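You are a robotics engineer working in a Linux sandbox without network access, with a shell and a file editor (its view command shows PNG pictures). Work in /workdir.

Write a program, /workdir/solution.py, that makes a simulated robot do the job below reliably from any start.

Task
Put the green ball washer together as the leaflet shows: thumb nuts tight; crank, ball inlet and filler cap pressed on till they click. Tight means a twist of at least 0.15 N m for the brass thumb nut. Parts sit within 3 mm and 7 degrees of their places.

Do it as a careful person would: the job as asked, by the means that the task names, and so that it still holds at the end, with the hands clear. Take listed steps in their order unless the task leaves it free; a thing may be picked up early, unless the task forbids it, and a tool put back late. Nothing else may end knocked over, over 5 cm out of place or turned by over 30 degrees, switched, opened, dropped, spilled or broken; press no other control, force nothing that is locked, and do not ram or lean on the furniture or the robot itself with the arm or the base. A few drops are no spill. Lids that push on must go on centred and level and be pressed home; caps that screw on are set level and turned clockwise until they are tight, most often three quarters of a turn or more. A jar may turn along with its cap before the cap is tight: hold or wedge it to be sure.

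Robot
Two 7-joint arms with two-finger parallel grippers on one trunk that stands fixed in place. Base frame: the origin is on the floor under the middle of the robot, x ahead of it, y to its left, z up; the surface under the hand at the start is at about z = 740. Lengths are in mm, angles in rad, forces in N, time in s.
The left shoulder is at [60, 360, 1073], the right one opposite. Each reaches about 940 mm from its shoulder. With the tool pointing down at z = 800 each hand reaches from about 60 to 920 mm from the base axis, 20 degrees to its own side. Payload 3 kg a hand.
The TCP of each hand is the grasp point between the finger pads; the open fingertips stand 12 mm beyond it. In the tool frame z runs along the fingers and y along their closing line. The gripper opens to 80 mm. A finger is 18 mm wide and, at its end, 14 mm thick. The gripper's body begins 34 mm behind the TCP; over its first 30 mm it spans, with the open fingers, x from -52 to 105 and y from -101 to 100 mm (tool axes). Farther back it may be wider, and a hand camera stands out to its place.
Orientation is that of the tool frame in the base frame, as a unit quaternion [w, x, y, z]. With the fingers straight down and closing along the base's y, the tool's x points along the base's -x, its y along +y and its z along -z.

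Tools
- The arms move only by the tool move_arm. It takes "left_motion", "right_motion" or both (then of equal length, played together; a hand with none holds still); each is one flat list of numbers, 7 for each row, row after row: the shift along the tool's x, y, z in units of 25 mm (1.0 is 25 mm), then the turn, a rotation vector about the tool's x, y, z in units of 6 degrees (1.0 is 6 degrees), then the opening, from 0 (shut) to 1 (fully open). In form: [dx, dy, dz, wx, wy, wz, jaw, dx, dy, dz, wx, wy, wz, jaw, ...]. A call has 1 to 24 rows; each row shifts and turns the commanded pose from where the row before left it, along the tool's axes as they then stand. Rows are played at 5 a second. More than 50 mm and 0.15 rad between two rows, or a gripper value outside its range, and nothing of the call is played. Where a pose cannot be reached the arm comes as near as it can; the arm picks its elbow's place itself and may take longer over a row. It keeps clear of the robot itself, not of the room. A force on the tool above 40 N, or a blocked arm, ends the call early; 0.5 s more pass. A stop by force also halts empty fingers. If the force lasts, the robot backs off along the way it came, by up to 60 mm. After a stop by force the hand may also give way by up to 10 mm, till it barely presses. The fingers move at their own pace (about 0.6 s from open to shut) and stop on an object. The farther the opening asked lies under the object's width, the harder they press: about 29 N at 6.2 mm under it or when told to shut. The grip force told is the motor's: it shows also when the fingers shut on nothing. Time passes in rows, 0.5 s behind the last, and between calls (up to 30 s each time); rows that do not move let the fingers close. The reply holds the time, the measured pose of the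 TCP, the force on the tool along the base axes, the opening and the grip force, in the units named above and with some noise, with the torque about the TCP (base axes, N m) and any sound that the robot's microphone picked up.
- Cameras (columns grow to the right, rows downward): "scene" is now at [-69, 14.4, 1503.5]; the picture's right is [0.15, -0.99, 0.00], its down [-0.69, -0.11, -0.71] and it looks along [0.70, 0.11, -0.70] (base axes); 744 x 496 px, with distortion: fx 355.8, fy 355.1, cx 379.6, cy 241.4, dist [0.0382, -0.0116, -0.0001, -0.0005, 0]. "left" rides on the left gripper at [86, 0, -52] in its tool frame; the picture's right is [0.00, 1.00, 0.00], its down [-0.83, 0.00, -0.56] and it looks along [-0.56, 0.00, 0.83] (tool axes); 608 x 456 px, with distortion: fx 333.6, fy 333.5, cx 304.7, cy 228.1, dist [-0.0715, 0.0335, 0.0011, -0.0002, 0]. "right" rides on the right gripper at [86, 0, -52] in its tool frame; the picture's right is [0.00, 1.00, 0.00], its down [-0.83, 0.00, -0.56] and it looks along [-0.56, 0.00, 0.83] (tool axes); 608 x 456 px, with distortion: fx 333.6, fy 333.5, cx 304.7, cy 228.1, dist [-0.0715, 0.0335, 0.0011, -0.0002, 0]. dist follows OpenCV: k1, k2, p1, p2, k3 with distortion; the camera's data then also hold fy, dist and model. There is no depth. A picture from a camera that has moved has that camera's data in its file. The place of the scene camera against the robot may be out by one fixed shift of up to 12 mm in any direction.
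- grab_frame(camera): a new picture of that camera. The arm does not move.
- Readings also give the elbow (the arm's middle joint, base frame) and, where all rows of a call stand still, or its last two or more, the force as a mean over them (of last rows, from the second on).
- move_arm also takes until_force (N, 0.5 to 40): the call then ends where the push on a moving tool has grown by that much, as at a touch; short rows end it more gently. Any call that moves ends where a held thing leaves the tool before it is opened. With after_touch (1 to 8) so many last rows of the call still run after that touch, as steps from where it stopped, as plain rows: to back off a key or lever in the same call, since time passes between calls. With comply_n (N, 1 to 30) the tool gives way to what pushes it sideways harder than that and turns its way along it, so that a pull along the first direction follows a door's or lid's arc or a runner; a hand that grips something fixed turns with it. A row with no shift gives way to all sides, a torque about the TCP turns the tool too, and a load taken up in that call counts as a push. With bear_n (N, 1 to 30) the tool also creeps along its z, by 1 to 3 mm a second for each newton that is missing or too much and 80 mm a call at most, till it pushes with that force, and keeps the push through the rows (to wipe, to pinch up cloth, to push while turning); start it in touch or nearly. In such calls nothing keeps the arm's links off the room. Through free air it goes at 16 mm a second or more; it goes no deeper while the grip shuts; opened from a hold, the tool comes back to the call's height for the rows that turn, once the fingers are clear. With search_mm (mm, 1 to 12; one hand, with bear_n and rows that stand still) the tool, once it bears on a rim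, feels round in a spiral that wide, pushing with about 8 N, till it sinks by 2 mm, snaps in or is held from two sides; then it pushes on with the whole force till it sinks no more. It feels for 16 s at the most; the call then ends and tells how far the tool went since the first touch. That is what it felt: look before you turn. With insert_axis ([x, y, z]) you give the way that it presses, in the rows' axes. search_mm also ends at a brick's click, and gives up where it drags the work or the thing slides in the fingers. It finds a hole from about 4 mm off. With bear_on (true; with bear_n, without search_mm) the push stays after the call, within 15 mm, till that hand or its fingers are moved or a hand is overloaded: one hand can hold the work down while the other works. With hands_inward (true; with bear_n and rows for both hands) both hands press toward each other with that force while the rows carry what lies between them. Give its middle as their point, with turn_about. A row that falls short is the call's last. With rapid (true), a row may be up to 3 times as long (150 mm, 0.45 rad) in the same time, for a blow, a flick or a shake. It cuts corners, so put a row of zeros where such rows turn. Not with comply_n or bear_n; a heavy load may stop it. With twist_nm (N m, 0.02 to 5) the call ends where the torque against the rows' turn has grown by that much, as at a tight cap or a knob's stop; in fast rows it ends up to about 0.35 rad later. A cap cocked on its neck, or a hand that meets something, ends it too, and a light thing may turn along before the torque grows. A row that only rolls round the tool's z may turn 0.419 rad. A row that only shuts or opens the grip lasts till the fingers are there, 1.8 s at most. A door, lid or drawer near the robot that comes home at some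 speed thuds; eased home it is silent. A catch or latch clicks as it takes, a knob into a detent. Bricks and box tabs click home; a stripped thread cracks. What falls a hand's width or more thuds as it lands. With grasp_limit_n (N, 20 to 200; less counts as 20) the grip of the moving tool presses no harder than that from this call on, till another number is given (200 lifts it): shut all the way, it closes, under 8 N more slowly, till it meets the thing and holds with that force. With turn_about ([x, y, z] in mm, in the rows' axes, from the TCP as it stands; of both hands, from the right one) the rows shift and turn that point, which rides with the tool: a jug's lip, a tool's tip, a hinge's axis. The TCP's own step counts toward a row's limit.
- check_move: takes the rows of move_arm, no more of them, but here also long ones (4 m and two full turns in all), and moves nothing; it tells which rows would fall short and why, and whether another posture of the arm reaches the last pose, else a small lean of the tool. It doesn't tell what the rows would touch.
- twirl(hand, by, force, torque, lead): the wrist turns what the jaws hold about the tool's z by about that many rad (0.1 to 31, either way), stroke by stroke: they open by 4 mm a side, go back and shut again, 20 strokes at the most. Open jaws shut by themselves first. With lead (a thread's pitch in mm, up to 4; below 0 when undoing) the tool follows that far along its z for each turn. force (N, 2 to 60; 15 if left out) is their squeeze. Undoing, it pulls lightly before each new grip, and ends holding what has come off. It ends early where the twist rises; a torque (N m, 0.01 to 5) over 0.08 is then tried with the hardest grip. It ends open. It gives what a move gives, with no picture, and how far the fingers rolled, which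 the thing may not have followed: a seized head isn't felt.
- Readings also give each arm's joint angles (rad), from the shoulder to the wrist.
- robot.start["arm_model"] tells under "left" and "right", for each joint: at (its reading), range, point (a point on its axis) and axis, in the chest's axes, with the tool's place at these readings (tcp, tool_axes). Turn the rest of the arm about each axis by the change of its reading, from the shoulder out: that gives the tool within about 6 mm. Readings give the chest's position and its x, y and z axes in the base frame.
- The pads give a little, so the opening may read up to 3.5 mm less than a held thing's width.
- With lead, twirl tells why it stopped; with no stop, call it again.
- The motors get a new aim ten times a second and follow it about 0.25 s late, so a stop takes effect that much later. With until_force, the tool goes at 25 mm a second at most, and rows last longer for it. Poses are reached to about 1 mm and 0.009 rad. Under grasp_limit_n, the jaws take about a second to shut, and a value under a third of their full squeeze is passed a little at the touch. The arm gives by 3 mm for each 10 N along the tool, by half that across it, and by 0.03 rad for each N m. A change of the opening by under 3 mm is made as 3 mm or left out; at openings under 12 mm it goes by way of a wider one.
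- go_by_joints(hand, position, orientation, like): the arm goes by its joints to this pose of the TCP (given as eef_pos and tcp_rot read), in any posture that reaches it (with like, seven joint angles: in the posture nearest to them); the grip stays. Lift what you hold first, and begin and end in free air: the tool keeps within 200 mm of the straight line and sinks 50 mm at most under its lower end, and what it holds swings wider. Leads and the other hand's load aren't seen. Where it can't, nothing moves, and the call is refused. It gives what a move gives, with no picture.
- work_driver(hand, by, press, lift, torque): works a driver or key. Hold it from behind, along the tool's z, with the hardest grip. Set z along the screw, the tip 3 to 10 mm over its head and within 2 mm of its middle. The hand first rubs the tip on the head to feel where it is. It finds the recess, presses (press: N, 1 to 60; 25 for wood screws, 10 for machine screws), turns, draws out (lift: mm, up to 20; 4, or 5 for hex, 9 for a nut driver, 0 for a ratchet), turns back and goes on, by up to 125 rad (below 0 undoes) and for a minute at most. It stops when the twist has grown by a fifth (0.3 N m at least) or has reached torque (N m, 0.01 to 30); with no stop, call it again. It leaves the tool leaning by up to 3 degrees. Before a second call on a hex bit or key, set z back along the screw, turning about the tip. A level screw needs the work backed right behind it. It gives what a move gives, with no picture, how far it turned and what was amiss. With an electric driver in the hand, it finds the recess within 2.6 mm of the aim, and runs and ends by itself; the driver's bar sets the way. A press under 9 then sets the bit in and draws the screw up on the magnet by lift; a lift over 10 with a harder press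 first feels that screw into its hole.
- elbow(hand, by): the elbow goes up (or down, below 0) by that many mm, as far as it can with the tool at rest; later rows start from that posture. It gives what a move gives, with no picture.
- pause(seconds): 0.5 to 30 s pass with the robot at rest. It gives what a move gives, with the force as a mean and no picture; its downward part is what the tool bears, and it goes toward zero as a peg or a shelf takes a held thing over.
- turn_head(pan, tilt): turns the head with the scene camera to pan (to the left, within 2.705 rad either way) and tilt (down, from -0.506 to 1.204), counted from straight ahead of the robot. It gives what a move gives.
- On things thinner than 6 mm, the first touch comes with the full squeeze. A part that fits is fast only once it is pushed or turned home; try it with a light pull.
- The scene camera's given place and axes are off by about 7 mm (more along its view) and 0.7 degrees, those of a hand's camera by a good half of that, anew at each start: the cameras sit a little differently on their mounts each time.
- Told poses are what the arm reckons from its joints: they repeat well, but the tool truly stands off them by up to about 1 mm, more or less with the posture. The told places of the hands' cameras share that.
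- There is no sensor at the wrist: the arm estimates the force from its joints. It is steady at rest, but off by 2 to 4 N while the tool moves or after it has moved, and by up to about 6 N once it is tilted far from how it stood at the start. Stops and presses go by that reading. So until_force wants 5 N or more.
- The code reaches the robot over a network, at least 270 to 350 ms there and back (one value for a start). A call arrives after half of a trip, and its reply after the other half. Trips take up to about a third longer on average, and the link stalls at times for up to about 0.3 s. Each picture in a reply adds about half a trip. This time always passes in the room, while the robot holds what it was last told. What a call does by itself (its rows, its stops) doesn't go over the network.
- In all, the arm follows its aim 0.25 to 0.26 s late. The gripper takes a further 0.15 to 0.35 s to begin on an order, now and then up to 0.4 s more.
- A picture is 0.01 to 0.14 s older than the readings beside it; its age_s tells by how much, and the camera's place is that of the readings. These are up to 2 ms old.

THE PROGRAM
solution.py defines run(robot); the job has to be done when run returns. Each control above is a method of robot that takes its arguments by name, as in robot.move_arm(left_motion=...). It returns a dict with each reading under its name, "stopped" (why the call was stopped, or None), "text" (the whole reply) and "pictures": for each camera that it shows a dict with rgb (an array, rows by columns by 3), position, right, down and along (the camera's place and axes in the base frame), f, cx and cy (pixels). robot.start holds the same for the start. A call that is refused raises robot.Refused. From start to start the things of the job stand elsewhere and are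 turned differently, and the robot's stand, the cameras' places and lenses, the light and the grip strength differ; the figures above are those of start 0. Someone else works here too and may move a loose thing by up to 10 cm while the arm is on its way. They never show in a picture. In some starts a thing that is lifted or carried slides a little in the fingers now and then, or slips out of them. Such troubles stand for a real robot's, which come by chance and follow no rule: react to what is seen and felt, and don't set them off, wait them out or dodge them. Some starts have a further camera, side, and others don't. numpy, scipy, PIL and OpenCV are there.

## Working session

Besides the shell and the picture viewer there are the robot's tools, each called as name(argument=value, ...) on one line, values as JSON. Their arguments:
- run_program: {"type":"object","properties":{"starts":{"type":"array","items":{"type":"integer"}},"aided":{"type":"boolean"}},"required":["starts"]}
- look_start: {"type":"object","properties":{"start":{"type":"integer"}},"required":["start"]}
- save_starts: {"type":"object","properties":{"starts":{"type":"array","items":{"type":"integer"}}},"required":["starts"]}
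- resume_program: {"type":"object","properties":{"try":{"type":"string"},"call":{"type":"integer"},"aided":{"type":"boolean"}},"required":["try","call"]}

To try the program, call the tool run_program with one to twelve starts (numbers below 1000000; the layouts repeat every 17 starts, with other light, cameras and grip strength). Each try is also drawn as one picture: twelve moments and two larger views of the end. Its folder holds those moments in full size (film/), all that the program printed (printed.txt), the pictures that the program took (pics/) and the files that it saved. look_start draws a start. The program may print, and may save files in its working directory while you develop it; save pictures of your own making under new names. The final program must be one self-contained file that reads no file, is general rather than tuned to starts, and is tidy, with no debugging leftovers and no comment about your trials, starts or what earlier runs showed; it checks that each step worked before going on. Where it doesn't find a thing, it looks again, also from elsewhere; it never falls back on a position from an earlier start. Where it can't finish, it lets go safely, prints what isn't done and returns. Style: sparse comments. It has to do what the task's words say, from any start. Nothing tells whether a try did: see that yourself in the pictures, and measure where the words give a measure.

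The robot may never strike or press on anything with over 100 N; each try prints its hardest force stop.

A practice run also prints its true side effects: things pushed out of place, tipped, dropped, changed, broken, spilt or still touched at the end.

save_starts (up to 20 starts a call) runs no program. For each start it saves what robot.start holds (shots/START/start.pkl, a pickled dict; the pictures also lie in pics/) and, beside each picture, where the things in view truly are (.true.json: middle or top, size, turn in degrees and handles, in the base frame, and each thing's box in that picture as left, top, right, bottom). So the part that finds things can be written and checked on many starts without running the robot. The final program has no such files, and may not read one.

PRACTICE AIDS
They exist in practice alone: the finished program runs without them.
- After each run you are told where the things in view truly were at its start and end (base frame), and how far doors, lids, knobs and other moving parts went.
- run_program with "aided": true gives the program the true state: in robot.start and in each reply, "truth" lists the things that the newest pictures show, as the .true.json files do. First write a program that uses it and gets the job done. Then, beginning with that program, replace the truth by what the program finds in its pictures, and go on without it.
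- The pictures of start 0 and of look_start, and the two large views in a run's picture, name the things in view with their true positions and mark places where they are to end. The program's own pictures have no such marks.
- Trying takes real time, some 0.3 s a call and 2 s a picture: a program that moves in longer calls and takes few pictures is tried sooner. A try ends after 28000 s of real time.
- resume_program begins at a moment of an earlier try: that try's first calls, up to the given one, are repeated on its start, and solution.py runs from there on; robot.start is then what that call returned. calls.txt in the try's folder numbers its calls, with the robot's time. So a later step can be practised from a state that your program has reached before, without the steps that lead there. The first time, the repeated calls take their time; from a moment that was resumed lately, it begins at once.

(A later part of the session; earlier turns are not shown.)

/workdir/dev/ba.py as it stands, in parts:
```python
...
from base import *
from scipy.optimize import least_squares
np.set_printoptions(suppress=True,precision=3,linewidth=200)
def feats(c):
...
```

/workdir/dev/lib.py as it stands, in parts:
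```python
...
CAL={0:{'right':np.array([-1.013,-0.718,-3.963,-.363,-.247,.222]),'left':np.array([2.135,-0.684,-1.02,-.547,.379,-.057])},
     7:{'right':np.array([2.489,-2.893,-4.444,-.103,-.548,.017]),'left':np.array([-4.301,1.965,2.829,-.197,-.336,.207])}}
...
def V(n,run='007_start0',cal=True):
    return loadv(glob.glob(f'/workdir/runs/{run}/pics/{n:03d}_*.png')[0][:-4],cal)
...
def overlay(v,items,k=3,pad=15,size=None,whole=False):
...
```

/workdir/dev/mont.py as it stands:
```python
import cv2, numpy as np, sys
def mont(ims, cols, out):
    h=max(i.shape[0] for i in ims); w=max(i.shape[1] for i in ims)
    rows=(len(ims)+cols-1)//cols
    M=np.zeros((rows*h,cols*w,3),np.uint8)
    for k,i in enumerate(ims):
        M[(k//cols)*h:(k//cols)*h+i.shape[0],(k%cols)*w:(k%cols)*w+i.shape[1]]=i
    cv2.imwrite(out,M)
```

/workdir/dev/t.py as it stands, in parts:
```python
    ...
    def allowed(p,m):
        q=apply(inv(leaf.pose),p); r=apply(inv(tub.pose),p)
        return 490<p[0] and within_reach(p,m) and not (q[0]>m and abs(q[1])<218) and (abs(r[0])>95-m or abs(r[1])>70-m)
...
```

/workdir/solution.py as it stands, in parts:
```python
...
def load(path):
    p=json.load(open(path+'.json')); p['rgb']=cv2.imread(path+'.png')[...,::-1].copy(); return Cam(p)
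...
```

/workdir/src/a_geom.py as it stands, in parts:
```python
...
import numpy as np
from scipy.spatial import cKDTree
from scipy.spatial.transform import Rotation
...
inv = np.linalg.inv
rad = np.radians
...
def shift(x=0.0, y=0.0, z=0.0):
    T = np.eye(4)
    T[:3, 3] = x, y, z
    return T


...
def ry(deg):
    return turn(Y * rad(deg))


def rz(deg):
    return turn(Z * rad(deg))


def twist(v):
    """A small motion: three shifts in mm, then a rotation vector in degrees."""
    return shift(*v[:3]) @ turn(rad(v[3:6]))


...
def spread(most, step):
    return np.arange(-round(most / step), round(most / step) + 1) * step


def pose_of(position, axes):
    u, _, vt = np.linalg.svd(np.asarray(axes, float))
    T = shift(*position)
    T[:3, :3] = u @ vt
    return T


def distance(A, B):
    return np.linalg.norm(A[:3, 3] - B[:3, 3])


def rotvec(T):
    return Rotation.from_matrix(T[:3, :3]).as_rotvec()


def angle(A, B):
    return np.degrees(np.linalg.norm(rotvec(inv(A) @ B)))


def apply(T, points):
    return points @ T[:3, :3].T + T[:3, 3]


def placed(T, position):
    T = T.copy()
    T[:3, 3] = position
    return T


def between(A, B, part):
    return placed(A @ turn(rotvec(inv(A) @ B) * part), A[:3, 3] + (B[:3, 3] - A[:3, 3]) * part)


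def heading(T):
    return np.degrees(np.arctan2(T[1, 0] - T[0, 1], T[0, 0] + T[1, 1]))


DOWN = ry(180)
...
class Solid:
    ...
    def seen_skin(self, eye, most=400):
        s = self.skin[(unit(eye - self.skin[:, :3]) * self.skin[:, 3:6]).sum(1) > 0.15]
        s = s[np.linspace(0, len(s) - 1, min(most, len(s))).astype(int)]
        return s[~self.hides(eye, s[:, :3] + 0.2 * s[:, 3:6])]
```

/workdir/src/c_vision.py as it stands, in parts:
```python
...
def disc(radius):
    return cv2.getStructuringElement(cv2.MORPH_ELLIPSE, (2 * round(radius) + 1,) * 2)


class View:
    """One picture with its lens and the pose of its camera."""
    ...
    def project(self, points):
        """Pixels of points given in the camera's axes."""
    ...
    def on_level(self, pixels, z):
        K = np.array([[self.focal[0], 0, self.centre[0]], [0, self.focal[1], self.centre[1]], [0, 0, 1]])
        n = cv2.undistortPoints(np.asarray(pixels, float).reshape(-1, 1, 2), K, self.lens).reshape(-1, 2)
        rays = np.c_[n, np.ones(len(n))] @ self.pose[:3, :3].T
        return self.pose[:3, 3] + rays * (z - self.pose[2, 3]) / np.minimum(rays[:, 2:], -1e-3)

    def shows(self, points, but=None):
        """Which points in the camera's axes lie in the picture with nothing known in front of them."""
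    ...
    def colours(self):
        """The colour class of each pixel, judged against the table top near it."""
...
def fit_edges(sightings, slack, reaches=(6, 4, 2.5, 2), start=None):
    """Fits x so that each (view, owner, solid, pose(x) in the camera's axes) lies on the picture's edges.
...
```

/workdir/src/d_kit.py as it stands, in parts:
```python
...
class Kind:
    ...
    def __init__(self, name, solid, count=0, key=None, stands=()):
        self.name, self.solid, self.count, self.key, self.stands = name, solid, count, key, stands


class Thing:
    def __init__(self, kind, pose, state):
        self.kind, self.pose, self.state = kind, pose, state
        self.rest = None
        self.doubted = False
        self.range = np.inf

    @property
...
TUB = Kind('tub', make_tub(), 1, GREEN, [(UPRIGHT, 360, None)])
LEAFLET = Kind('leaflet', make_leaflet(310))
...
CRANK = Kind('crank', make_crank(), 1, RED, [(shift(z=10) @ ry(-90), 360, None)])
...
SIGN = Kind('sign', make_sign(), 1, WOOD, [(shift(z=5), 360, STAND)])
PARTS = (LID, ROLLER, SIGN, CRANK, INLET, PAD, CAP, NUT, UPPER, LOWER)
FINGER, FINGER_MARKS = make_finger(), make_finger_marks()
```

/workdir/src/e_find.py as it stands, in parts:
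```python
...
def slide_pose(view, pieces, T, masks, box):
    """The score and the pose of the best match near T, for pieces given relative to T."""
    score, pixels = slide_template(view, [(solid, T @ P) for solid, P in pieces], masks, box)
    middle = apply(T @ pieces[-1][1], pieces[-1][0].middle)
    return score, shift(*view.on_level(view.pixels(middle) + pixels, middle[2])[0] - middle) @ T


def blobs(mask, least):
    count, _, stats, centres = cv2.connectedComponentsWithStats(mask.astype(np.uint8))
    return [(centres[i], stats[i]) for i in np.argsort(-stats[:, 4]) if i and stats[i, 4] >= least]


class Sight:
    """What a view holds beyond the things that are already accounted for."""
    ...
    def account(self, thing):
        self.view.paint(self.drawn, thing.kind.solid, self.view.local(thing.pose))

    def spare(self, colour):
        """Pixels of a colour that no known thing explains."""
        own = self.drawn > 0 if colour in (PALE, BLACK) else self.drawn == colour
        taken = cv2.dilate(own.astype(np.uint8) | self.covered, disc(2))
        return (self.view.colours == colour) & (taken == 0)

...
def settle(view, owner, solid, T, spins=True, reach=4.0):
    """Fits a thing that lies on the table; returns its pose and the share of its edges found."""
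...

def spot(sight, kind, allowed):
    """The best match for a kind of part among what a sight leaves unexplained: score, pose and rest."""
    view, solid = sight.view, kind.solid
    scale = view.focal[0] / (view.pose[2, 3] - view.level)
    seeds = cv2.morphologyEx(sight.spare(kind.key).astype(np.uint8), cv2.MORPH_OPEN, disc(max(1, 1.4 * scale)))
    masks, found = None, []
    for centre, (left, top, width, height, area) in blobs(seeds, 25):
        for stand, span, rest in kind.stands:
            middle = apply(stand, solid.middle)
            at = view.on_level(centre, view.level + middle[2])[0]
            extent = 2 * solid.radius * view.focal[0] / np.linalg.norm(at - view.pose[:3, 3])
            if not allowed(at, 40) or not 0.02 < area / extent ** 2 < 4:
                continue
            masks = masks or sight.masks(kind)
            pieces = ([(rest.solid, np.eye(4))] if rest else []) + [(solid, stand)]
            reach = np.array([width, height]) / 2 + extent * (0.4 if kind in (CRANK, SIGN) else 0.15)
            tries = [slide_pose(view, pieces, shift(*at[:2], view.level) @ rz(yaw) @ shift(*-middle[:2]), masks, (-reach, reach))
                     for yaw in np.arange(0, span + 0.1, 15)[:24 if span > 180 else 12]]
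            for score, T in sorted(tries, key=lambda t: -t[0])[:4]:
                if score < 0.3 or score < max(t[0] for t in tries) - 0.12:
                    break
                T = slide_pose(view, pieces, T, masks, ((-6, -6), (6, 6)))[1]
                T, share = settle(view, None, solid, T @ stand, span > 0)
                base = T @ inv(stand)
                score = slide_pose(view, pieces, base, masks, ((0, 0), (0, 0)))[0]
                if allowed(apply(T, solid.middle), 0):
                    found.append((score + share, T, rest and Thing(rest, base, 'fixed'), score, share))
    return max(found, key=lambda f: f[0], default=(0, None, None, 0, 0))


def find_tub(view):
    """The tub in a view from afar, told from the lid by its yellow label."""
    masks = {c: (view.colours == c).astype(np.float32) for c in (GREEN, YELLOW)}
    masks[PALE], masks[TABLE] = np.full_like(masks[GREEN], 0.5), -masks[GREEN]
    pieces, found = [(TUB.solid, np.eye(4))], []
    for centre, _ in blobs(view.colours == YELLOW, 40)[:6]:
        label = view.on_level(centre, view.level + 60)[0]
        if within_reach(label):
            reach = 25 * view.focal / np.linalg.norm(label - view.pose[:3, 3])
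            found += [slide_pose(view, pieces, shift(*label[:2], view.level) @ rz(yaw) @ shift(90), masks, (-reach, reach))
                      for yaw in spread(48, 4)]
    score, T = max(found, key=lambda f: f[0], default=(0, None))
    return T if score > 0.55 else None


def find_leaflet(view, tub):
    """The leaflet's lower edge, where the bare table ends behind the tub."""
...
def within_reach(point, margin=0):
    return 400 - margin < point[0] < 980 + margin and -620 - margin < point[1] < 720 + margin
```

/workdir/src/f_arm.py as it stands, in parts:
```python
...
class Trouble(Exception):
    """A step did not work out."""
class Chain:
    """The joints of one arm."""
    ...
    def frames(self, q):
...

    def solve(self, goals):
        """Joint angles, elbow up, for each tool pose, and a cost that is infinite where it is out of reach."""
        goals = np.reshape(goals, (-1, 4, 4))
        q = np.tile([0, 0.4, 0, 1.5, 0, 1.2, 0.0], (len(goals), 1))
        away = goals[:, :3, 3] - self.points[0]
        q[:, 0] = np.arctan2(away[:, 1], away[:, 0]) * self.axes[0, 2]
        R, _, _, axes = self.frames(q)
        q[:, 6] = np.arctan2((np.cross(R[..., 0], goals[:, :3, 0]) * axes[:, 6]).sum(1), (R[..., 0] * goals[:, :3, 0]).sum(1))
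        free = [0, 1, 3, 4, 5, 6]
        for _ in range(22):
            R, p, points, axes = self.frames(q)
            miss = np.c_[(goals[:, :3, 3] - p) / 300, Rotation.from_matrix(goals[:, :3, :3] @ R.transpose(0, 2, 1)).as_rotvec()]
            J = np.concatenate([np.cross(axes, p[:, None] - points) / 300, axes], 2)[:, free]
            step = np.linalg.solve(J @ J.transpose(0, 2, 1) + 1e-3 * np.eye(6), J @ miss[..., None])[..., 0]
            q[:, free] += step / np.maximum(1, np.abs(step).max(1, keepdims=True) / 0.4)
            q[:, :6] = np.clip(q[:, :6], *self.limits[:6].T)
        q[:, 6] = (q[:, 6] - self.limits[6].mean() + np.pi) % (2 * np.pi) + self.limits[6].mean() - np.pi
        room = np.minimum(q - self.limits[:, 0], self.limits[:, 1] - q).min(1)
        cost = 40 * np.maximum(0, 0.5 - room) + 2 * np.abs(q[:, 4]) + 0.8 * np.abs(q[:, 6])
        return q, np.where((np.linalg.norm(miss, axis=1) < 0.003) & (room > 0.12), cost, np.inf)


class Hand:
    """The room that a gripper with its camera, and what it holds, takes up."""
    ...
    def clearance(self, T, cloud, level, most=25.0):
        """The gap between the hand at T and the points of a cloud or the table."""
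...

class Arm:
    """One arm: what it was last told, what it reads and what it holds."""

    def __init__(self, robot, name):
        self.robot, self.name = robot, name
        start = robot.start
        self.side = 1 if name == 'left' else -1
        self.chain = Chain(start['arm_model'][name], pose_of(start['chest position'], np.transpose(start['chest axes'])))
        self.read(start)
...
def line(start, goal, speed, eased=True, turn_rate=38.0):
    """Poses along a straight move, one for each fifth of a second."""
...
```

```bash
cd /workdir; python3 - <<'E'
s=open('src/f_arm.py').read()
i=s.index('class Arm:')
s=s[:i]+'''def line(start, goal, speed, turn_rate=38.0):
    """Poses along a straight move, one for each fifth of a second."""
    count = max(1, int(np.ceil(5 * max(distance(start, goal) / speed, angle(start, goal) / turn_rate))))
    steps = np.r_[0.35, 0.7, np.ones(count - 2), 0.7, 0.35] if speed > 40 and count > 1 else np.ones(count)
    return [between(start, goal, part) for part in np.cumsum(steps) / steps.sum()]


class Arm:
    """One arm: what it reads, where its camera sits and what it holds."""

    def __init__(self, robot, name):
        self.robot, self.name = robot, name
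        start = robot.start
        self.side = 1 if name == 'left' else -1
        self.chain = Chain(start['arm_model'][name], pose_of(start['chest position'], np.transpose(start['chest axes'])))
        self.read(start)
        self.jaw = 80.0
        self.mount, self.camera_error = inv(self.pose) @ View(start['pictures'][name]).told, np.eye(4)
        self.held = self.grip = None
        self.parked = False

    def read(self, reply):
        w, *xyz = reply[self.name + '_tcp_rot']
        self.pose = pose_of(reply[self.name + '_eef_pos'], Rotation.from_quat([*xyz, w]).as_matrix())
        self.force = np.array(reply[self.name + '_wrist_force'])
        self.moment = np.array(reply[self.name + '_moment'])
        self.opening = reply[self.name + '_opening']
        self.joints = np.array(reply[self.name + '_joint angles'])
        self.text = reply['text']
        return reply

    @property
    def hand(self):
        return Hand(max(self.jaw, self.opening), self.held and (self.held.kind.solid, self.grip))

    def play(self, poses, **how):
        """Runs through poses, one a row. Returns why it stopped early, or None."""
        for first in range(0, len(poses), 24):
            rows = []
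            last = poses[first - 1] if first else self.pose
            for pose in poses[first:first + 24]:
                step, last = inv(last) @ pose, pose
                rows += [*step[:3, 3] / 25, *rotvec(step) / rad(6), self.jaw / 80]
            reply = self.read(self.robot.move_arm(**{self.name + '_motion': [float(v) for v in rows]}, **how))
            if reply['stopped']:
                return reply['stopped']
        return None

    def move(self, goal, speed=120.0, **how):
        return self.play(line(self.pose, goal, speed), **how)

    def feel(self, goal, force=12.0, speed=25.0):
        """Moves slowly till a touch; returns how far from the goal it ended."""
        self.move(goal, speed, until_force=force)
        return distance(self.pose, goal)

    def set_jaw(self, opening):
        if opening != self.jaw:
            self.jaw = float(np.clip(opening, 0, 80))
            self.play([self.pose])

    def nudge(self, goal):
        """Brings the measured pose to a goal close by, making up for the arm's play."""
        for _ in range(3):
            if distance(self.pose, goal) < 0.2 and angle(self.pose, goal) < 0.2 or self.move(goal, 20):
                break
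'''
s=s.replace('''    def solve(self, goals):''','''    def pose(self, q):
        R, t, _, _ = self.frames(q[None])
        return pose_of(t[0], R[0])

    def solve(self, goals):''')
open('src/f_arm.py','w').write(s)

s=open('src/e_find.py').read()
old=s[s.index('def spot(sight, kind, allowed):'):s.index('def find_tub(view):')]
new='''def in_sight(view, owner, solid, T):
    """The share of a solid's near side that the view shows."""
    local = view.local(T)
    return view.shows(apply(local, solid.seen_skin(inv(local)[:3, 3], 120)[:, :3]), owner).mean()


def likeness(view, owner, solid, T):
    """The share of a solid's visible skin that has its colour in the picture."""
    skin = solid.seen_skin(inv(T)[:3, 3])
    points = apply(T, skin[:, :3])
    keep = view.shows(points, owner)
    u, v = np.round(view.project(points[keep])).astype(int).T
    seen, own = view.colours[v, u], skin[keep, 6]
    return ((seen == own) | (own == PALE) & (seen != TABLE) & (seen != GREEN)).sum() / (keep.sum() + 2)


def spot(sight, kind, allowed):
    """The best match for a kind of part among what a sight leaves unexplained, with its two scores."""
    view, solid = sight.view, kind.solid
    scale = view.focal[0] / (view.pose[2, 3] - view.level)
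    seeds = cv2.morphologyEx(sight.spare(kind.key).astype(np.uint8), cv2.MORPH_OPEN, disc(max(1, 1.4 * scale)))
    masks, found = None, []
    for centre, (left, top, width, height, area) in blobs(seeds, 25):
        for stand, span, rest in kind.stands:
            middle = apply(stand, solid.middle)
            at = view.on_level(centre, view.level + middle[2])[0]
            extent = 2 * solid.radius * view.focal[0] / np.linalg.norm(at - view.pose[:3, 3])
            if not allowed(at, 40) or not 0.02 < area / extent ** 2 < 4:
                continue
            masks = masks or sight.masks(kind)
            pieces = ([(rest.solid, np.eye(4))] if rest else []) + [(solid, stand)]
            reach = np.array([width, height]) / 2 + extent * (0.4 if kind in (CRANK, SIGN) else 0.15)
            tries = [slide_pose(view, pieces, shift(*at[:2], view.level) @ rz(yaw) @ shift(*-middle[:2]), masks, (-reach, reach))
                     for yaw in np.arange(0, span + 0.1, 15)[:24 if span > 180 else 12]]
            for score, T in sorted(tries, key=lambda t: -t[0])[:4]:
                if score < 0.3 or score < max(t[0] for t in tries) - 0.12:
                    break
                T = slide_pose(view, pieces, T, masks, ((-6, -6), (6, 6)))[1]
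                T, share = settle(view, None, solid, T @ stand, span > 0)
                base = T @ inv(stand)
                score = slide_pose(view, pieces, base, masks, ((0, 0), (0, 0)))[0]
                if allowed(apply(T, solid.middle), 0):
                    found.append((Thing(kind, T, 'loose', rest and Thing(rest, base, 'fixed')), score, share))
    return max(found, key=lambda f: f[1] + f[2], default=(None, 0, 0))


'''
s=s.replace(old,new)
open('src/e_find.py','w').write(s)
s=open('src/d_kit.py').read()
s=s.replace('''    def __init__(self, kind, pose, state):
        self.kind, self.pose, self.state = kind, pose, state
        self.rest = None
        self.doubted = False
        self.range = np.inf
''','''    """A thing on the table; its state is 'fixed', 'loose', 'held' or 'seated'."""

    def __init__(self, kind, pose, state, rest=None):
        self.kind, self.pose, self.state, self.rest = kind, pose, state, rest
        self.range = np.inf
''')
open('src/d_kit.py','w').write(s)
E
cat > src/g_bench.py <<'E'
# ---------------------------------------------------------------- the bench

CLEAR = 85.0    # above this height no loose part stands in the way


class Bench:
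    """What is known of the table, and the looking and moving that go by it."""

    def __init__(self, robot):
        self.robot = robot
        self.arms = [Arm(robot, 'left'), Arm(robot, 'right')]
        self.level = 740.0
        self.things, self.mistakes, self.ground = [], [], []
        self.tub = self.leaflet = None

    def standing(self):
        things = [t for t in self.things if t.state != 'held']
        return things + [t.rest for t in things if t.rest]

    def loose(self, kind):
        return [t for t in self.things if t.kind is kind and t.state == 'loose']

    def cloud(self, *but):
        clouds = [apply(t.pose, t.kind.solid.cloud) for t in self.standing() if t not in but]
        return np.concatenate(clouds + [np.zeros((0, 3))]).astype(np.float32)

    # ------------------------------------------------------------ moving

    def route(self, arm, goal):
        """Waypoints up, across and down that keep the hand clear of everything known."""
        hand, cloud, start = arm.hand, self.cloud(), arm.pose
        q = arm.chain.solve([start, goal])[0]
        halfway = between(start, goal, 0.5)
        if abs(q[0, 6] - q[1, 6]) > 2:
            halfway = arm.chain.pose(q.mean(0))
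        for height in self.level + np.arange(CLEAR, 400, 15):
            a, b = (shift(z=max(0, height - T[2, 3])) @ T for T in (start, goal))
            middle = placed(halfway, (a[:3, 3] + b[:3, 3]) / 2)
            poses = [a] + line(a, middle, 39, 20)[1::2] + line(middle, b, 39, 20)[1::2] + [b]
            if all(hand.clearance(T, cloud, self.level + CLEAR - 24) > 18 for T in poses):
                return a, middle, b
        raise Trouble('no free way for the arm')

    def travel(self, arm, goal):
        for other in self.arms:
            if other is not arm:
                self.park(other)
        arm.parked = False
        a, middle, b = self.route(arm, goal)
        poses = line(arm.pose, a, 90) if distance(arm.pose, a) > 1 else []
        across = [(a, b)] if angle(middle, between(a, b, 0.5)) < 1 else [(a, middle), (middle, b)]
        if arm.play(poses + [T for leg in across for T in line(*leg, 170)]) or distance(arm.pose, b) > 8:
            raise Trouble('the arm did not get there')
        if distance(b, goal) > 1 and arm.feel(goal) > 4:
            arm.move(shift(z=30) @ arm.pose, 40)
            raise Trouble('something is in the way')

    def park(self, arm):
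        if not arm.parked:
            goal = shift(430, 470 * arm.side, self.level + 280) @ DOWN
            a, middle, b = self.route(arm, goal)
            arm.play([T for leg in ((arm.pose, a), (a, middle), (middle, b)) for T in line(*leg, 150)])
            arm.parked = True

    def stand_off(self, arm, target, reach, yaw=0.0, lean=10.0):
        """Takes the camera to look at a point from about that distance and heading."""
        hand, cloud = arm.hand, self.cloud()
        ways = sorted(((turned, leaned, farther) for turned in spread(90, 15) for leaned in spread(30, 10) for farther in (0, 50)),
                      key=lambda w: abs(w[0]) + abs(w[1]) + w[2])
        poses = []
        for turned, leaned, farther in ways:
            camera = rz(yaw + turned) @ ry(lean + leaned) @ DOWN @ arm.mount
            poses.append(placed(camera, target - (reach + farther) * camera[:3, 2]) @ inv(arm.mount))
        for pose, cost in zip(poses, arm.chain.solve(poses)[1]):
            if cost < 8 and hand.clearance(pose, cloud, self.level + CLEAR - 24) > 20:
                self.travel(arm, pose)
                return True
        return False

    # ------------------------------------------------------------ looking

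    def look(self, arm):
        view = View(self.robot.grab_frame(camera=arm.name)['pictures'][arm.name], self.level)
        view.pose = view.told @ arm.camera_error
        self.list_blockers(arm, view)
        return view

    def list_blockers(self, arm, view):
        tool = inv(arm.mount)
        view.blockers = [(arm, FINGER, tool @ rz(side) @ shift(y=arm.opening / 2)) for side in (0, 180)]
        view.blockers += [(t, t.kind.solid, view.local(t.pose)) for t in self.standing()]
        if arm.held:
            view.blockers.append((arm.held, arm.held.kind.solid, tool @ arm.grip))

    def find_fixtures(self):
        """The tub and the leaflet, roughly, from the head."""
        for arm in self.arms:
            self.park(arm)
        for pan in (None, 0.0, 0.4, -0.4):
            if pan is not None:
                self.robot.turn_head(pan=pan, tilt=0.75)
            view = View(self.robot.grab_frame(camera='scene')['pictures']['scene'], self.level)
            pose = find_tub(view)
            if pose is not None:
                self.tub = Thing(TUB, pose, 'fixed')
                self.leaflet = Thing(LEAFLET, find_leaflet(view, self.tub), 'fixed')
                self.things += [self.tub, self.leaflet]
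                return
        raise Trouble('the tub was not found')

    def sight_tub(self, view):
        """The tub's pose in the camera's axes from one picture, and the share of its edges found."""
        masks = {c: (view.colours == c).astype(np.float32) for c in (GREEN, YELLOW)}
        masks[PALE], masks[TABLE] = np.full_like(masks[GREEN], 0.5), -masks[GREEN]
        tries = [slide_pose(view, [(TUB.solid, np.eye(4))], self.tub.pose @ rz(yaw), masks, ((-60, -60), (60, 60)))
                 for yaw in spread(9, 1.5)]
        T = view.local(max(tries, key=lambda t: t[0])[1] @ shift(z=50))
        T = max((fit_pose(view, self.tub, T @ shift(z=rise - 50), (8, 8, 8, 1, 1, 3), (10, 7, 5, 3, 2, 2)) for rise in (0, -6, 6)),
                key=lambda f: f[1])
        return T

    def calibrate(self, arm):
        """Learns where the hand's camera truly sits, and where the tub stands, from several views of the tub."""
        views, tubs, mounts = [], [], []
        for reach, yaw, lean in ((300, 0, 15), (250, 35, -10), (250, -70, 5), (260, -20, 20), (280, 0, -10), (280, -45, 0)):
            if len(views) < 4 and self.stand_off(arm, self.tub.middle, reach, yaw * arm.side, lean):
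                view = self.look(arm)
                T, share = self.sight_tub(view)
                if share > 0.45:
                    views.append(view)
                    tubs.append(T)
                    mounts.append(inv(arm.pose) @ view.told)
        if len(views) < 3:
            raise Trouble('the tub was not seen well')
        told = pose_of(np.mean(mounts, 0)[:3, 3], np.mean(mounts, 0)[:3, :3])
        rough, corners = self.tub.pose, np.array(list(np.ndindex(2, 2, 2))) * (180, 110, 100) - (90, 55, 0)

        def tub(x):
            return rough @ shift(*x[6:9]) @ rz(x[9])

        def misses(x):
            apart = [apply(view.told @ twist(x) @ T, corners) - apply(tub(x), corners) for view, T in zip(views, tubs)]
            return np.r_[np.ravel(apart), x / slack]

        slack = np.array([4, 4, 4, 0.5, 0.5, 0.5, 30, 30, 2, 10])
        x = least_squares(misses, np.zeros(10), loss='soft_l1').x
        for view in views:
            view.blockers = view.blockers[:2]
        sightings = [(view, None, TUB.solid, lambda x, v=view: inv(v.told @ twist(x)) @ tub(x)) for view in views]
        x, _ = fit_edges(sightings, slack, (3, 2), x)
        sightings += [(view, arm, FINGER_MARKS, lambda x: inv(told @ twist(x))) for view in views]
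        x, _ = fit_edges(sightings, slack, (4, 3, 2), x)
        arm.camera_error, arm.mount = twist(x), told @ twist(x)
        self.leaflet.pose = shift(*(tub(x) - rough)[:3, 3]) @ self.leaflet.pose
        self.tub.pose, self.level = tub(x), tub(x)[2, 3]

    def may_lie(self, point, margin):
        """Whether a part could lie at a point: in reach, beside the tub and before the leaflet."""
        x, y, _ = apply(inv(self.leaflet.pose), point)
        beside = (np.abs(apply(inv(self.tub.pose), point)[:2]) > np.subtract((95, 70), margin)).any()
        return within_reach(point, margin) and beside and not (x > margin and abs(y) < 218)

    def observe(self, arm):
        """Checks the loose things that the hand's camera shows, and looks for the missing ones."""
        view = self.look(arm)
        eye, confirmed = view.pose[:3, 3], []
        for thing in [t for t in self.things if t.state == 'loose']:
            solid, reach = thing.kind.solid, np.linalg.norm(thing.middle - eye)
            if reach < min(330, 1.6 * thing.range) and in_sight(view, thing, solid, thing.pose) > 0.7:
                pose, share = settle(view, thing, solid, thing.pose, thing.kind.spins(thing.pose))
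                if share < 0.4 or share + likeness(view, thing, solid, view.local(pose)) < 1.05:
                    self.mistakes.append((thing.kind, thing.middle))
                    self.things.remove(thing)
                    continue
                confirmed.append(thing)
                if reach < 1.2 * thing.range:
                    thing.pose, thing.range = pose, reach
        self.list_blockers(arm, view)
        sight = Sight(view, self.standing())
        for kind in PARTS:
            while sum(t.kind is kind for t in self.things) < kind.count:
                thing, colour, share = spot(sight, kind, self.may_lie)
                if colour + share < 1.15:
                    break
                thing.range = np.linalg.norm(thing.middle - eye)
                doubtful = any(k is kind and np.linalg.norm(p - thing.middle) < 8 for k, p in self.mistakes)
                if (colour > 0.5 and thing.range < (220 if doubtful else 420)
                        and in_sight(view, None, kind.solid, thing.pose) > 0.7):
                    self.things.append(thing)
                    self.ground.append(thing.middle[:2])
                    confirmed.append(thing)
                for t in filter(None, (thing.rest, thing)):
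                    sight.account(t)
                    view.blockers.append((t, t.kind.solid, view.local(t.pose)))
        return confirmed

    def missing(self):
        return [kind for kind in PARTS if sum(t.kind is kind for t in self.things) < kind.count]

    def lookouts(self, arm):
        """Where to look for parts on an arm's side: point, distance and heading, the likeliest first."""
        x, y, z = self.tub.pose[:3, 3]
        for ahead, aside, reach, yaw in ((-70, 250, 290, 0), (70, 240, 290, 0), (70, 130, 240, -45), (-110, 130, 240, -30),
                                         (0, 400, 280, 0), (110, 330, 240, 30), (-120, 330, 240, 30), (-150, 0, 240, 0)):
            yield np.array([x + ahead, y + aside * arm.side, z]), reach, yaw * arm.side

    def survey(self, arm, first, last):
        for lookout in list(self.lookouts(arm))[first:last]:
            if self.missing() and self.stand_off(arm, *lookout):
                self.observe(arm)
E
python3 - <<'E'
s=open('/workdir/src/a_geom.py').read()
s=s.replace("from scipy.spatial import cKDTree","from scipy.optimize import least_squares\nfrom scipy.spatial import Delaunay, cKDTree")
open('/workdir/src/a_geom.py','w').write(s)
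s=open('/workdir/src/c_vision.py').read()
s=s.rstrip('\n')+'''


def fit_pose(view, thing, T, slack, reaches=(4, 2.5, 2), about=None):
    """Fits a thing near T in the camera's axes, moving it along the axes of a frame (its own at its middle if none)."""
    solid = thing.kind.solid
    about = T @ shift(*solid.middle) if about is None else about
    rest = inv(about) @ T
    x, (share,) = fit_edges([(view, thing, solid, lambda x: about @ twist(x) @ rest)], slack, reaches)
    return about @ twist(x) @ rest, share


'''
open('/workdir/src/c_vision.py','w').write(s)
s=open('/workdir/src/d_kit.py').read()
s=s.replace('''        self.name, self.solid, self.count, self.key, self.stands = name, solid, count, key, stands
''','''        self.name, self.solid, self.count, self.key, self.stands = name, solid, count, key, stands

    def spins(self, pose):
        """Whether its heading shows when it lies like that."""
        return self.stands[0][1] > 0 or abs(pose[2, 2]) < 0.9
''')
open('/workdir/src/d_kit.py','w').write(s)
E
cat > dev/harness.py <<'E'
# ======== DEV HARNESS ========
import pickle, time, io, base64, sys, traceback, os
np.set_printoptions(suppress=True, precision=2, linewidth=200)
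KINDS = {k.name: k for k in list(globals().values()) if isinstance(k, Kind)}
LOG = []
VERBOSE = globals().get('VERBOSE', 1)
def P6(T): return f"[{T[0,3]:.1f} {T[1,3]:.1f} {T[2,3]:.1f} | " + ' '.join(f'{a:.1f}' for a in np.degrees(rotvec(T))) + ']'
class Spy:
    def __init__(s, robot, n=0):
        s.r = robot; s.start = robot.start; s.Refused = robot.Refused; s.n = n; s.t = 0; s.truth = robot.start.get('truth'); s.hard = 0
    def __getattr__(s, name):
        f = getattr(s.r, name)
        def call(**k):
            o = f(**k); s.n += 1
            s.t = o.get('t', s.t)
            if o.get('truth'): s.truth = o['truth']
            if name == 'grab_frame':
                o['pictures'][k['camera']]['no'] = s.n
                if VERBOSE: print(f"  #{s.n} pic {k['camera']}")
            elif 'left_eef_pos' in o:
                h = k.get('hand') or ('left' if 'left_motion' in k else 'right')
                extra = {a: (round(b, 3) if isinstance(b, float) else b) for a, b in k.items() if 'motion' not in a and a not in ('hand', 'like', 'position', 'orientation')}
                lines = [l for l in o['text'].split('\n') if not l.startswith(('t:', 'left_', 'right_', 'chest', 'head'))]
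                if VERBOSE or o['stopped'] or lines:
                    print(f"  #{s.n} {s.t:.0f}s {name[:4]} {h[0]} n{len(k.get(h + '_motion', [])) // 7} {o[h + '_eef_pos']} F{o[h + '_wrist_force']} o{o[h + '_opening']} g{o[h + '_finger_force']} q3 {o[h + '_joint angles'][2]:.1f}", extra or '', ' '.join(lines)[:330])
            return o
        return call
class Pk(pickle.Pickler):
    def persistent_id(s, o):
        if isinstance(o, Kind): return 'K' + o.name
        if isinstance(o, Spy): return 'robot'
        if isinstance(o, type) and o.__name__ in globals() and globals()[o.__name__] is o and o.__name__ not in ('Rotation',): return 'C' + o.__name__
def checkpoint(obj, spy, tag):
    b = io.BytesIO(); Pk(b).dump((spy.n, obj)); open(f'state_{spy.n:04d}_{tag}.pkl', 'wb').write(b.getvalue())
def restore(data, spy):
    class U(pickle.Unpickler):
        def persistent_load(s, i): return spy if i == 'robot' else KINDS[i[1:]] if i[0] == 'K' else globals()[i[1:]]
    n, obj = U(io.BytesIO(data)).load(); spy.n = n
    return obj
_vinit = View.__init__
def _v(self, picture, level=740.0):
    _vinit(self, picture, level); self.no = picture.get('no', 0)
View.__init__ = _v
FITS = []
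def note(view, thing, T, tag=''):
    FITS.append((view.no, thing.kind.name, T, tag, [(getattr(getattr(o, 'kind', None), 'name', 'finger'), B) for o, s, B in view.blockers if o is not thing]))
_fit_pose = fit_pose
def fit_pose(view, thing, T, *a, **k):
    R, share = _fit_pose(view, thing, T, *a, **k)
    note(view, thing, R, f'{share:.2f}')
    m = shift(*thing.kind.solid.middle)
    if VERBOSE: print(f"     fit {thing.kind.name} {P6(inv(T @ m) @ R @ m)} share {share:.2f} like {likeness(view, thing, thing.kind.solid, R):.2f}")
    return R, share
_spot = spot
def spot(sight, kind, allowed):
    r = _spot(sight, kind, allowed)
    if r[0] and r[1] + r[2] > 1.0:
        print(f"     spot {kind.name} {r[0].middle.round(1)} yaw {heading(r[0].pose):.0f} {r[1]:.2f}+{r[2]:.2f} vis {in_sight(sight.view, None, kind.solid, r[0].pose):.2f} range {np.linalg.norm(r[0].middle - sight.view.pose[:3, 3]):.0f}")
        note(sight.view, r[0], sight.view.local(r[0].pose), f'spot {r[1]:.2f}+{r[2]:.2f}')
    return r
_observe = Bench.observe
def _o(self, arm, *a, **k):
    before = {t: t.middle for t in self.things}; t0 = time.process_time()
    r = _observe(self, arm, *a, **k)
    print(f"     observe {time.process_time() - t0:.1f}s", ' '.join(f"{t.kind.name.split()[-1][:4]}{np.linalg.norm(t.middle - before[t]):.1f}" if t in before else '+' + t.kind.name for t in r), ' '.join(f'LOST {t.kind.name} {p}' for t, p in before.items() if t not in self.things))
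    return r
Bench.observe = _o
_cal = Bench.calibrate
def _c(self, arm):
    _cal(self, arm); print('CAL', arm.name, P6(arm.camera_error), 'tub', P6(self.tub.pose), 'leaflet', P6(self.leaflet.pose))
Bench.calibrate = _c
_run = globals().get('run')
def run(robot):
    spy = Spy(robot); t0 = time.time(); c0 = time.process_time()
    try:
        if 'STATE' in globals():
            obj = restore(base64.b64decode(STATE), spy)
            for arm in getattr(obj, 'bench', obj).arms: arm.read(robot.start) if 'left_eef_pos' in robot.start else None
            resumed(obj, spy)
        else:
            globals().get('main', _run)(spy)
    except Exception:
        traceback.print_exc(file=sys.stdout)
    pickle.dump(FITS, open('fits.pkl', 'wb'))
    print(f'END calls {spy.n} robot time {spy.t:.0f} real {time.time() - t0:.0f} cpu {time.process_time() - c0:.0f}')
E
cat > dev/build.py <<'E'
"""build.py [final] | [extra.py ...] [state.pkl]"""
import sys,glob,base64
src='\n\n'.join(open(f).read().strip('\n')+'\n' for f in sorted(glob.glob('/workdir/src/*.py')))
if sys.argv[1:]!=['final']:
    src+='\n\n'+open('/workdir/dev/harness.py').read()
    for a in sys.argv[1:]:
        src+='\n\n'+(f"STATE = {base64.b64encode(open(a,'rb').read())!r}\n" if a.endswith('.pkl') else open(a).read())
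open('/workdir/solution.py','w').write(src); compile(src,'solution.py','exec'); print(len(src.split('\n')),'lines')
E
cat > dev/x1.py <<'E'
def main(spy):
    b = Bench(spy)
    b.find_fixtures(); print('tub', P6(b.tub.pose), 'leaflet', P6(b.leaflet.pose))
    for arm in b.arms[::-1]:
        b.calibrate(arm); b.survey(arm, 0, 2)
    for i in range(2, 8):
        for arm in b.arms:
            print('missing', [k.name for k in b.missing()])
            b.survey(arm, i, i + 1)
        if not b.missing(): break
    for t in b.things: print(t.kind.name, t.middle.round(1), round(heading(t.pose)), round(min(t.range, 999)))
    checkpoint(b, spy, 'survey')
E
python3 dev/build.py dev/x1.py
```

```text
1273 lines
```

run_program(starts=[0])

```text
start 0: the program ran to its end; ended at 66 s after 28 calls; force stops 0; side effects: none; picture: runs/009_start0/film.png
truly, at the start (base frame, mm): blue brush pad middle [805.0, 197.0, 770.0], turned -88.0 degrees; white lower bearing middle [603.0, -77.0, 748.0], turned -86.0 degrees; black upper bearing middle [662.0, -227.0, 756.0], turned -66.0 degrees; blue brush pad middle [902.0, 277.0, 770.0], turned -55.0 degrees; white lower bearing middle [785.0, -58.0, 748.0], turned -89.0 degrees; black upper bearing middle [825.0, -309.0, 756.0], turned -58.0 degrees; cream brush roller middle [805.0, -166.0, 772.0], turned 13.0 degrees; green washer lid middle [643.0, 258.0, 752.0], turned -91.0 degrees; white flag sign middle [799.0, 402.0, 780.0], turned -87.0 degrees; red-handled crank middle [642.0, -143.0, 750.0], turned -14.0 degrees; brass thumb nut middle [541.0, -214.0, 746.0], turned -89.0 degrees; brass thumb nut middle [586.0, -249.0, 746.0], turned -84.0 degrees; brass thumb nut middle [563.0, -158.0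, 746.0], turned -107.0 degrees; brass thumb nut middle [601.0, -208.0, 746.0], turned -95.0 degrees; yellow ball inlet middle [589.0, 419.0, 755.0], turned -69.0 degrees; blue filler cap middle [688.0, 404.0, 750.0], turned -56.0 degrees
truly, at the end (base frame, mm): blue brush pad middle [805.0, 197.0, 770.0], turned -88.0 degrees; white lower bearing middle [603.0, -77.0, 748.0], turned -86.0 degrees; black upper bearing middle [662.0, -227.0, 756.0], turned -66.0 degrees; blue brush pad middle [902.0, 277.0, 770.0], turned -55.0 degrees; white lower bearing middle [785.0, -58.0, 748.0], turned -89.0 degrees; black upper bearing middle [825.0, -309.0, 756.0], turned -58.0 degrees; cream brush roller middle [805.0, -166.0, 772.0], turned 13.0 degrees; green washer lid middle [643.0, 258.0, 752.0], turned -91.0 degrees; white flag sign middle [799.0, 402.0, 780.0], turned -87.0 degrees; red-handled crank middle [642.0, -143.0, 750.0], turned -14.0 degrees; brass thumb nut middle [541.0, -214.0, 746.0], turned -89.0 degrees; brass thumb nut middle [586.0, -249.0, 746.0], turned -84.0 degrees; brass thumb nut middle [563.0, -158.0, 746.0], turned -107.0 degrees; brass thumb nut middle [601.0, -208.0, 746.0], turned -95.0 degrees; yellow ball inlet middle [589.0, 419.0, 755.0], turned -69.0 degrees; blue filler cap middle [688.0, 404.0, 750.0], turned -56.0 degrees
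llow a turn about the tool's z of: [3.142, -2.967]
  #22 pic left
     fit tub [-1.2 -0.0 -1.2 | 0.4 0.5 -0.2] share 0.74 like 0.97
     fit tub [-1.2 -0.0 4.8 | 0.4 0.5 -0.2] share 0.74 like 0.97
     fit tub [-1.2 -0.0 -7.2 | 0.4 0.5 -0.2] share 0.75 like 0.97
  #23 57s move l n9 [691.9, 59.0, 968.3] F[-1.4, -1.5, -0.6] o80.1 g0.1 q3 0.2  left joints allow a turn about the tool's z of: [4.014, -2.094]
  #24 pic left
     fit tub [1.6 -1.7 -1.2 | 0.2 0.7 -1.7] share 0.78 like 0.97
     fit tub [0.9 -1.6 5.0 | 0.2 0.3 -1.6] share 0.67 like 0.98
     fit tub [1.6 -1.7 -7.2 | 0.2 0.7 -1.7] share 0.79 like 0.97
CAL left [3.8 -0.1 -0.9 | -0.3 -0.0 0.1] tub [718.8 49.2 740.0 | 0.0 0.0 -0.3] leaflet [923.9 -69.9 740.0 | 0.0 0.0 10.0]
  #25 62s move l n10 [605.7, 296.6, 937.3] F[-2.4, 0.1, 1.0] o80.1 g0.1 q3 0.0  left joints allow a turn about the tool's z of: [3.84, -2.094]
  #26 pic left
     spot lid [641.3 257.2 752.5] yaw -1 0.87+0.96 vis 1.00 range 279
     spot sign [796.5 400.3 780. ] yaw 3 0.65+0.77 vis 0.70 range 363
     spot ball inlet [588.8 418.3 755.5] yaw -0 0.85+0.86 vis 1.00 range 282
     spot brush pad [896.5 281.3 770. ] yaw -148 0.72+0.91 vis 0.77 range 437
     spot brush pad [802.2 195.2 770. ] yaw -0 0.81+0.74 vis 1.00 range 375
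     spot filler cap [686.4 401.7 750. ] yaw -0 0.81+0.93 vis 1.00 range 316
     observe 1.3s +lid +ball inlet +brush pad +filler cap 
  #27 66s move l n7 [745.3, 285.9, 935.9] F[-1.3, -0.9, -0.2] o80.1 g0.0 q3 0.0  left joints allow a turn about the tool's z of: [4.014, -2.094]
  #28 pic left
     spot sign [797.8 401.5 780. ] yaw -179 0.81+0.66 vis 1.00 range 281
     spot brush pad [899.4 276.3 770. ] yaw 36 0.80+0.68 vis 1.00 range 329
     observe 0.3s pad1.2 cap1.6 +sign +brush pad 
missing []
missing []
tub [718.8  49.2 798. ] 0 999
leaflet [997.3 -57.  875.9] 10 999
roller [ 804.2 -166.2  771.8] 13 268
crank [ 641.  -143.1  749.8] -14 260
thumb nut [ 562.1 -158.6  745.8] 0 262
thumb nut [ 585.  -249.   745.8] 0 268
thumb nut [ 540.7 -214.4  745.8] 0 258
thumb nut [ 599.7 -208.3  745.8] 0 267
upper bearing [ 661.4 -227.6  755.3] 24 252
upper bearing [ 824.2 -309.   755.3] 33 315
lower bearing [602.3 -77.6 747.8] 4 292
lower bearing [784.1 -58.7 747.8] 1 309
lid [641.3 257.2 752.5] -1 279
ball inlet [588.8 418.3 755.5] 0 282
brush pad [802.7 196.4 770. ] 2 285
filler cap [687.3 403.  750. ] 0 278
sign [797.8 401.5 780. ] -179 281
brush pad [899.4 276.3 770. ] 36 329
END calls 28 robot time 66 real 58 cpu 6
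```

```bash
cd /workdir; sed 's/ [a-z]* joints allow.*//' runs/009_start0/printed.txt | head -64 | cut -c1-170; ls runs/009_start0 runs/009_start0/*/ | tr '\n' ' '
```

```text
  #1 3s move l n13 [429.3, 470.3, 1020.1] F[-1.7, 0.0, 1.7] o80.1 g0.0 q3 -0.2 
  #2 8s move r n19 [429.4, -470.0, 1019.5] F[0.7, -0.2, -1.2] o80.1 g0.0 q3 -0.2 
  #3 pic scene
tub [728.3 59.3 740.0 | 0.0 0.0 0.0] leaflet [933.4 -59.9 740.0 | 0.0 0.0 10.0]
  #4 14s move r n20 [664.0, 58.5, 999.6] F[-2.0, 0.2, 1.5] o80.1 g0.1 q3 0.2 
  #5 pic right
     fit tub [2.8 1.9 -4.1 | 0.1 0.4 0.3] share 0.86 like 0.93
     fit tub [2.8 1.8 1.8 | 0.0 0.4 0.3] share 0.86 like 0.92
     fit tub [3.0 1.9 -10.1 | 0.1 0.2 0.3] share 0.85 like 0.93
  #6 17s move r n8 [662.6, 105.2, 941.6] F[-0.3, -0.8, 0.2] o80.1 g0.0 q3 0.0 
  #7 pic right
     fit tub [1.0 -0.5 -3.2 | 0.2 0.4 -1.1] share 0.79 like 0.88
     fit tub [1.0 -0.5 2.8 | 0.2 0.4 -1.1] share 0.79 like 0.88
     fit tub [0.7 0.0 -4.7 | -0.9 -0.6 -1.1] share 0.59 like 0.85
  #8 23s move r n19 [714.1, 22.1, 957.8] F[-0.7, -0.7, 0.9] o80.1 g0.1 q3 0.3 
  #9 pic right
     fit tub [3.1 0.2 -4.0 | -0.3 0.3 0.3] share 0.80 like 0.96
     fit tub [3.1 0.2 2.0 | -0.3 0.3 0.3] share 0.80 like 0.96
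     fit tub [3.1 0.2 -10.0 | -0.3 0.3 0.3] share 0.79 like 0.96
  #10 26s move r n9 [672.1, 38.5, 961.1] F[-1.8, -2.1, -0.8] o80.1 g0.0 q3 0.2 
  #11 pic right
     fit tub [2.3 0.2 -3.5 | -0.2 0.5 -1.2] share 0.81 like 0.89
     fit tub [2.3 0.2 2.5 | -0.2 0.5 -1.2] share 0.81 like 0.89
     fit tub [2.3 0.2 -9.5 | -0.2 0.5 -1.2] share 0.81 like 0.89
CAL right [-1.4 -0.4 -3.9 | -0.2 -0.2 0.3] tub [719.7 49.5 739.8 | 0.0 0.0 -0.0] leaflet [924.8 -69.6 739.8 | 0.0 0.0 10.0]
  #12 30s move r n10 [607.5, -197.6, 934.2] F[0.8, -0.4, 0.3] o80.1 g0.0 q3 0.1 
  #13 pic right
     spot roller [ 802.8 -166.   771.8] yaw 13 0.83+0.80 vis 1.00 range 359
     spot crank [ 640.7 -142.9  749.8] yaw -13 0.77+0.82 vis 1.00 range 282
     spot thumb nut [ 562.1 -158.6  745.8] yaw -0 0.74+0.96 vis 1.00 range 262
     spot thumb nut [ 585.  -249.   745.8] yaw -0 0.74+0.93 vis 1.00 range 268
     spot thumb nut [ 540.7 -214.4  745.8] yaw 0 0.78+0.89 vis 1.00 range 258
     spot thumb nut [ 599.7 -208.3  745.8] yaw 0 0.74+0.92 vis 1.00 range 267
     spot upper bearing [ 660.9 -227.6  755.3] yaw 24 0.87+0.80 vis 1.00 range 282
     spot upper bearing [ 823.  -309.1  755.3] yaw 33 0.80+0.85 vis 0.94 range 400
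     spot lower bearing [602.3 -77.6 747.8] yaw 4 0.78+0.84 vis 1.00 range 292
     observe 1.3s +roller +crank +thumb nut +thumb nut +thumb nut +thumb nut +upper bearing +upper bearing +lower bearing 
  #14 35s move r n7 [747.7, -187.3, 934.5] F[0.1, -1.4, 0.6] o80.1 g0.0 q3 0.1 
  #15 pic right
     spot lower bearing [784.1 -58.7 747.8] yaw 1 0.72+0.77 vis 1.00 range 309
     observe 0.4s roll1.4 cran0.4 bear0.5 bear1.1 +lower bearing 
  #16 41s move r n21 [429.2, -469.2, 1019.1] F[1.0, -1.5, 0.2] o80.1 g0.1 q3 -0.1 
  #17 45s move l n17 [692.8, 50.7, 1008.4] F[-1.5, -1.6, -0.4] o80.1 g0.1 q3 0.1 
  #18 pic left
     fit tub [1.2 -1.2 -2.0 | -0.1 0.4 -1.7] share 0.78 like 0.96
     fit tub [1.2 -1.2 4.0 | -0.1 0.4 -1.7] share 0.78 like 0.97
     fit tub [1.3 -1.2 -8.0 | -0.1 0.4 -1.7] share 0.78 like 0.97
  #19 48s move l n8 [654.4, 4.2, 942.8] F[-0.6, -1.0, 1.3] o80.1 g0.0 q3 -0.0 
  #20 pic left
     fit tub [-0.9 -0.5 -1.1 | -0.4 0.5 -0.3] share 0.75 like 0.85
     fit tub [-0.9 -0.4 4.9 | -0.4 0.5 -0.3] share 0.75 like 0.85
     fit tub [-0.9 -0.5 -7.0 | -0.4 0.5 -0.3] share 0.76 like 0.85
  #21 54s move l n19 [707.2, 86.9, 957.1] F[-3.4, -0.3, -1.3] o80.1 g0.1 q3 0.3 
  #22 pic left
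     fit tub [-1.2 -0.0 -1.2 | 0.4 0.5 -0.2] share 0.74 like 0.97
     fit tub [-1.2 -0.0 4.8 | 0.4 0.5 -0.2] share 0.74 like 0.97
     fit tub [-1.2 -0.0 -7.2 | 0.4 0.5 -0.2] share 0.75 like 0.97
  #23 57s move l n9 [691.9, 59.0, 968.3] F[-1.4, -1.5, -0.6] o80.1 g0.1 q3 0.2 
  #24 pic left
     fit tub [1.6 -1.7 -1.2 | 0.2 0.7 -1.7] share 0.78 like 0.97
     fit tub [0.9 -1.6 5.0 | 0.2 0.3 -1.6] share 0.67 like 0.98
     fit tub [1.6 -1.7 -7.2 | 0.2 0.7 -1.7] share 0.79 like 0.97
CAL left [3.8 -0.1 -0.9 | -0.3 -0.0 0.1] tub [718.8 49.2 740.0 | 0.0 0.0 -0.3] leaflet [923.9 -69.9 740.0 | 0.0 0.0 10.0]
  #25 62s move l n10 [605.7, 296.6, 937.3] F[-2.4, 0.1, 1.0] o80.1 g0.1 q3 0.0 
runs/009_start0: calls.txt film film.png fits.pkl pics printed.txt solution.py state_0028_survey.pkl  runs/009_start0/film/: 00_0s.png 01_8s.png 02_9s.png 03_14s.png 04_23s.png 05_30s.png 06_30s.png 07_41s.png 08_48s.png 09_54s.png 10_62s.png 11_66s.png  runs/009_start0/pics/: 000_left.json 000_left.png 000_right.json 000_right.png 000_scene.json 000_scene.png 004_scene.json 004_scene.png 007_right.json 007_right.png 009_right.json 009_right.png 012_right.json 012_right.png 014_right.json 014_right.png 017_right.json 017_right.png 019_right.json 019_right.png 023_left.json 023_left.png 026_left.json 026_left.png 029_left.json 029_left.png 031_left.json 031_left.png 034_left.json 034_left.png 036_left.json 036_left.png 
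```

```bash
cd /workdir; python3 - <<'E'
s=open('dev/harness.py').read()
s=s.replace("if not l.startswith(('t:', 'left_', 'right_', 'chest', 'head'))]","if not l.startswith(('t:', 'left_', 'right_', 'chest', 'head')) and 'joints allow' not in l and l.strip()]")
s=s.replace("                o['pictures'][k['camera']]['no'] = s.n\n","                o['pictures'][k['camera']]['no'] = s.n; PICS.append(s.n)\n")
s=s.replace("LOG = []","""PICS = []
_print = print
_log = open('log.txt', 'w')
def print(*a, file=None, **k):
    _print(*a, file=_log, flush=True, **k)
    if a and str(a[0]).startswith(('END', '!!', 'Not', 'Done')): _print(*a, **k)""")
s=s.replace("traceback.print_exc(file=sys.stdout)","print('!!', traceback.format_exc()[-900:])")
s=s.replace("pickle.dump(FITS, open('fits.pkl', 'wb'))","pickle.dump((PICS, FITS), open('fits.pkl', 'wb'))")
open('dev/harness.py','w').write(s)
E
cat > /tmp/m.py <<'E'
exec(open('/workdir/dev/lib.py').read())
ims=[]
M=np.eye(4); M[:3,:3]=(ry(-34.2)@rz(90))[:3,:3]; M[:3,3]=86.3,0,-51.6
for n,x in ((29,[3.8,-.1,-.9,-.3,0,.1]),(29,CAL[0]['left']),(9,[-1.4,-.4,-3.9,-.2,-.2,.3]),(9,CAL[0]['right'])):
    v=V(n,'009_start0',False)
    T=inv(M@twist(np.array(x)))
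    im=overlay(v,[(FINGER_MARKS,T)],k=3.6,pad=20); h,w=im.shape[:2]
    ims.append(np.hstack([im[:,:420],im[:,-420:]]))
mont(ims,2,'/workdir/v/a.png')
E
python3 /tmp/m.py; cat runs/009_start0/pics/029_left.json
```

```text
{"position": [678.6, 162.5, 1016.2], "right": [0.94, 0.3413, -0.0003], "down": [0.2981, -0.8205, 0.4878], "along": [0.1663, -0.4586, -0.873], "f": 333.6, "cx": 304.7, "cy": 228.1, "fy": 333.5, "dist": [-0.0715, 0.0335, 0.0011, -0.0002, 0], "model": "radial", "age_s": 0.024}
```

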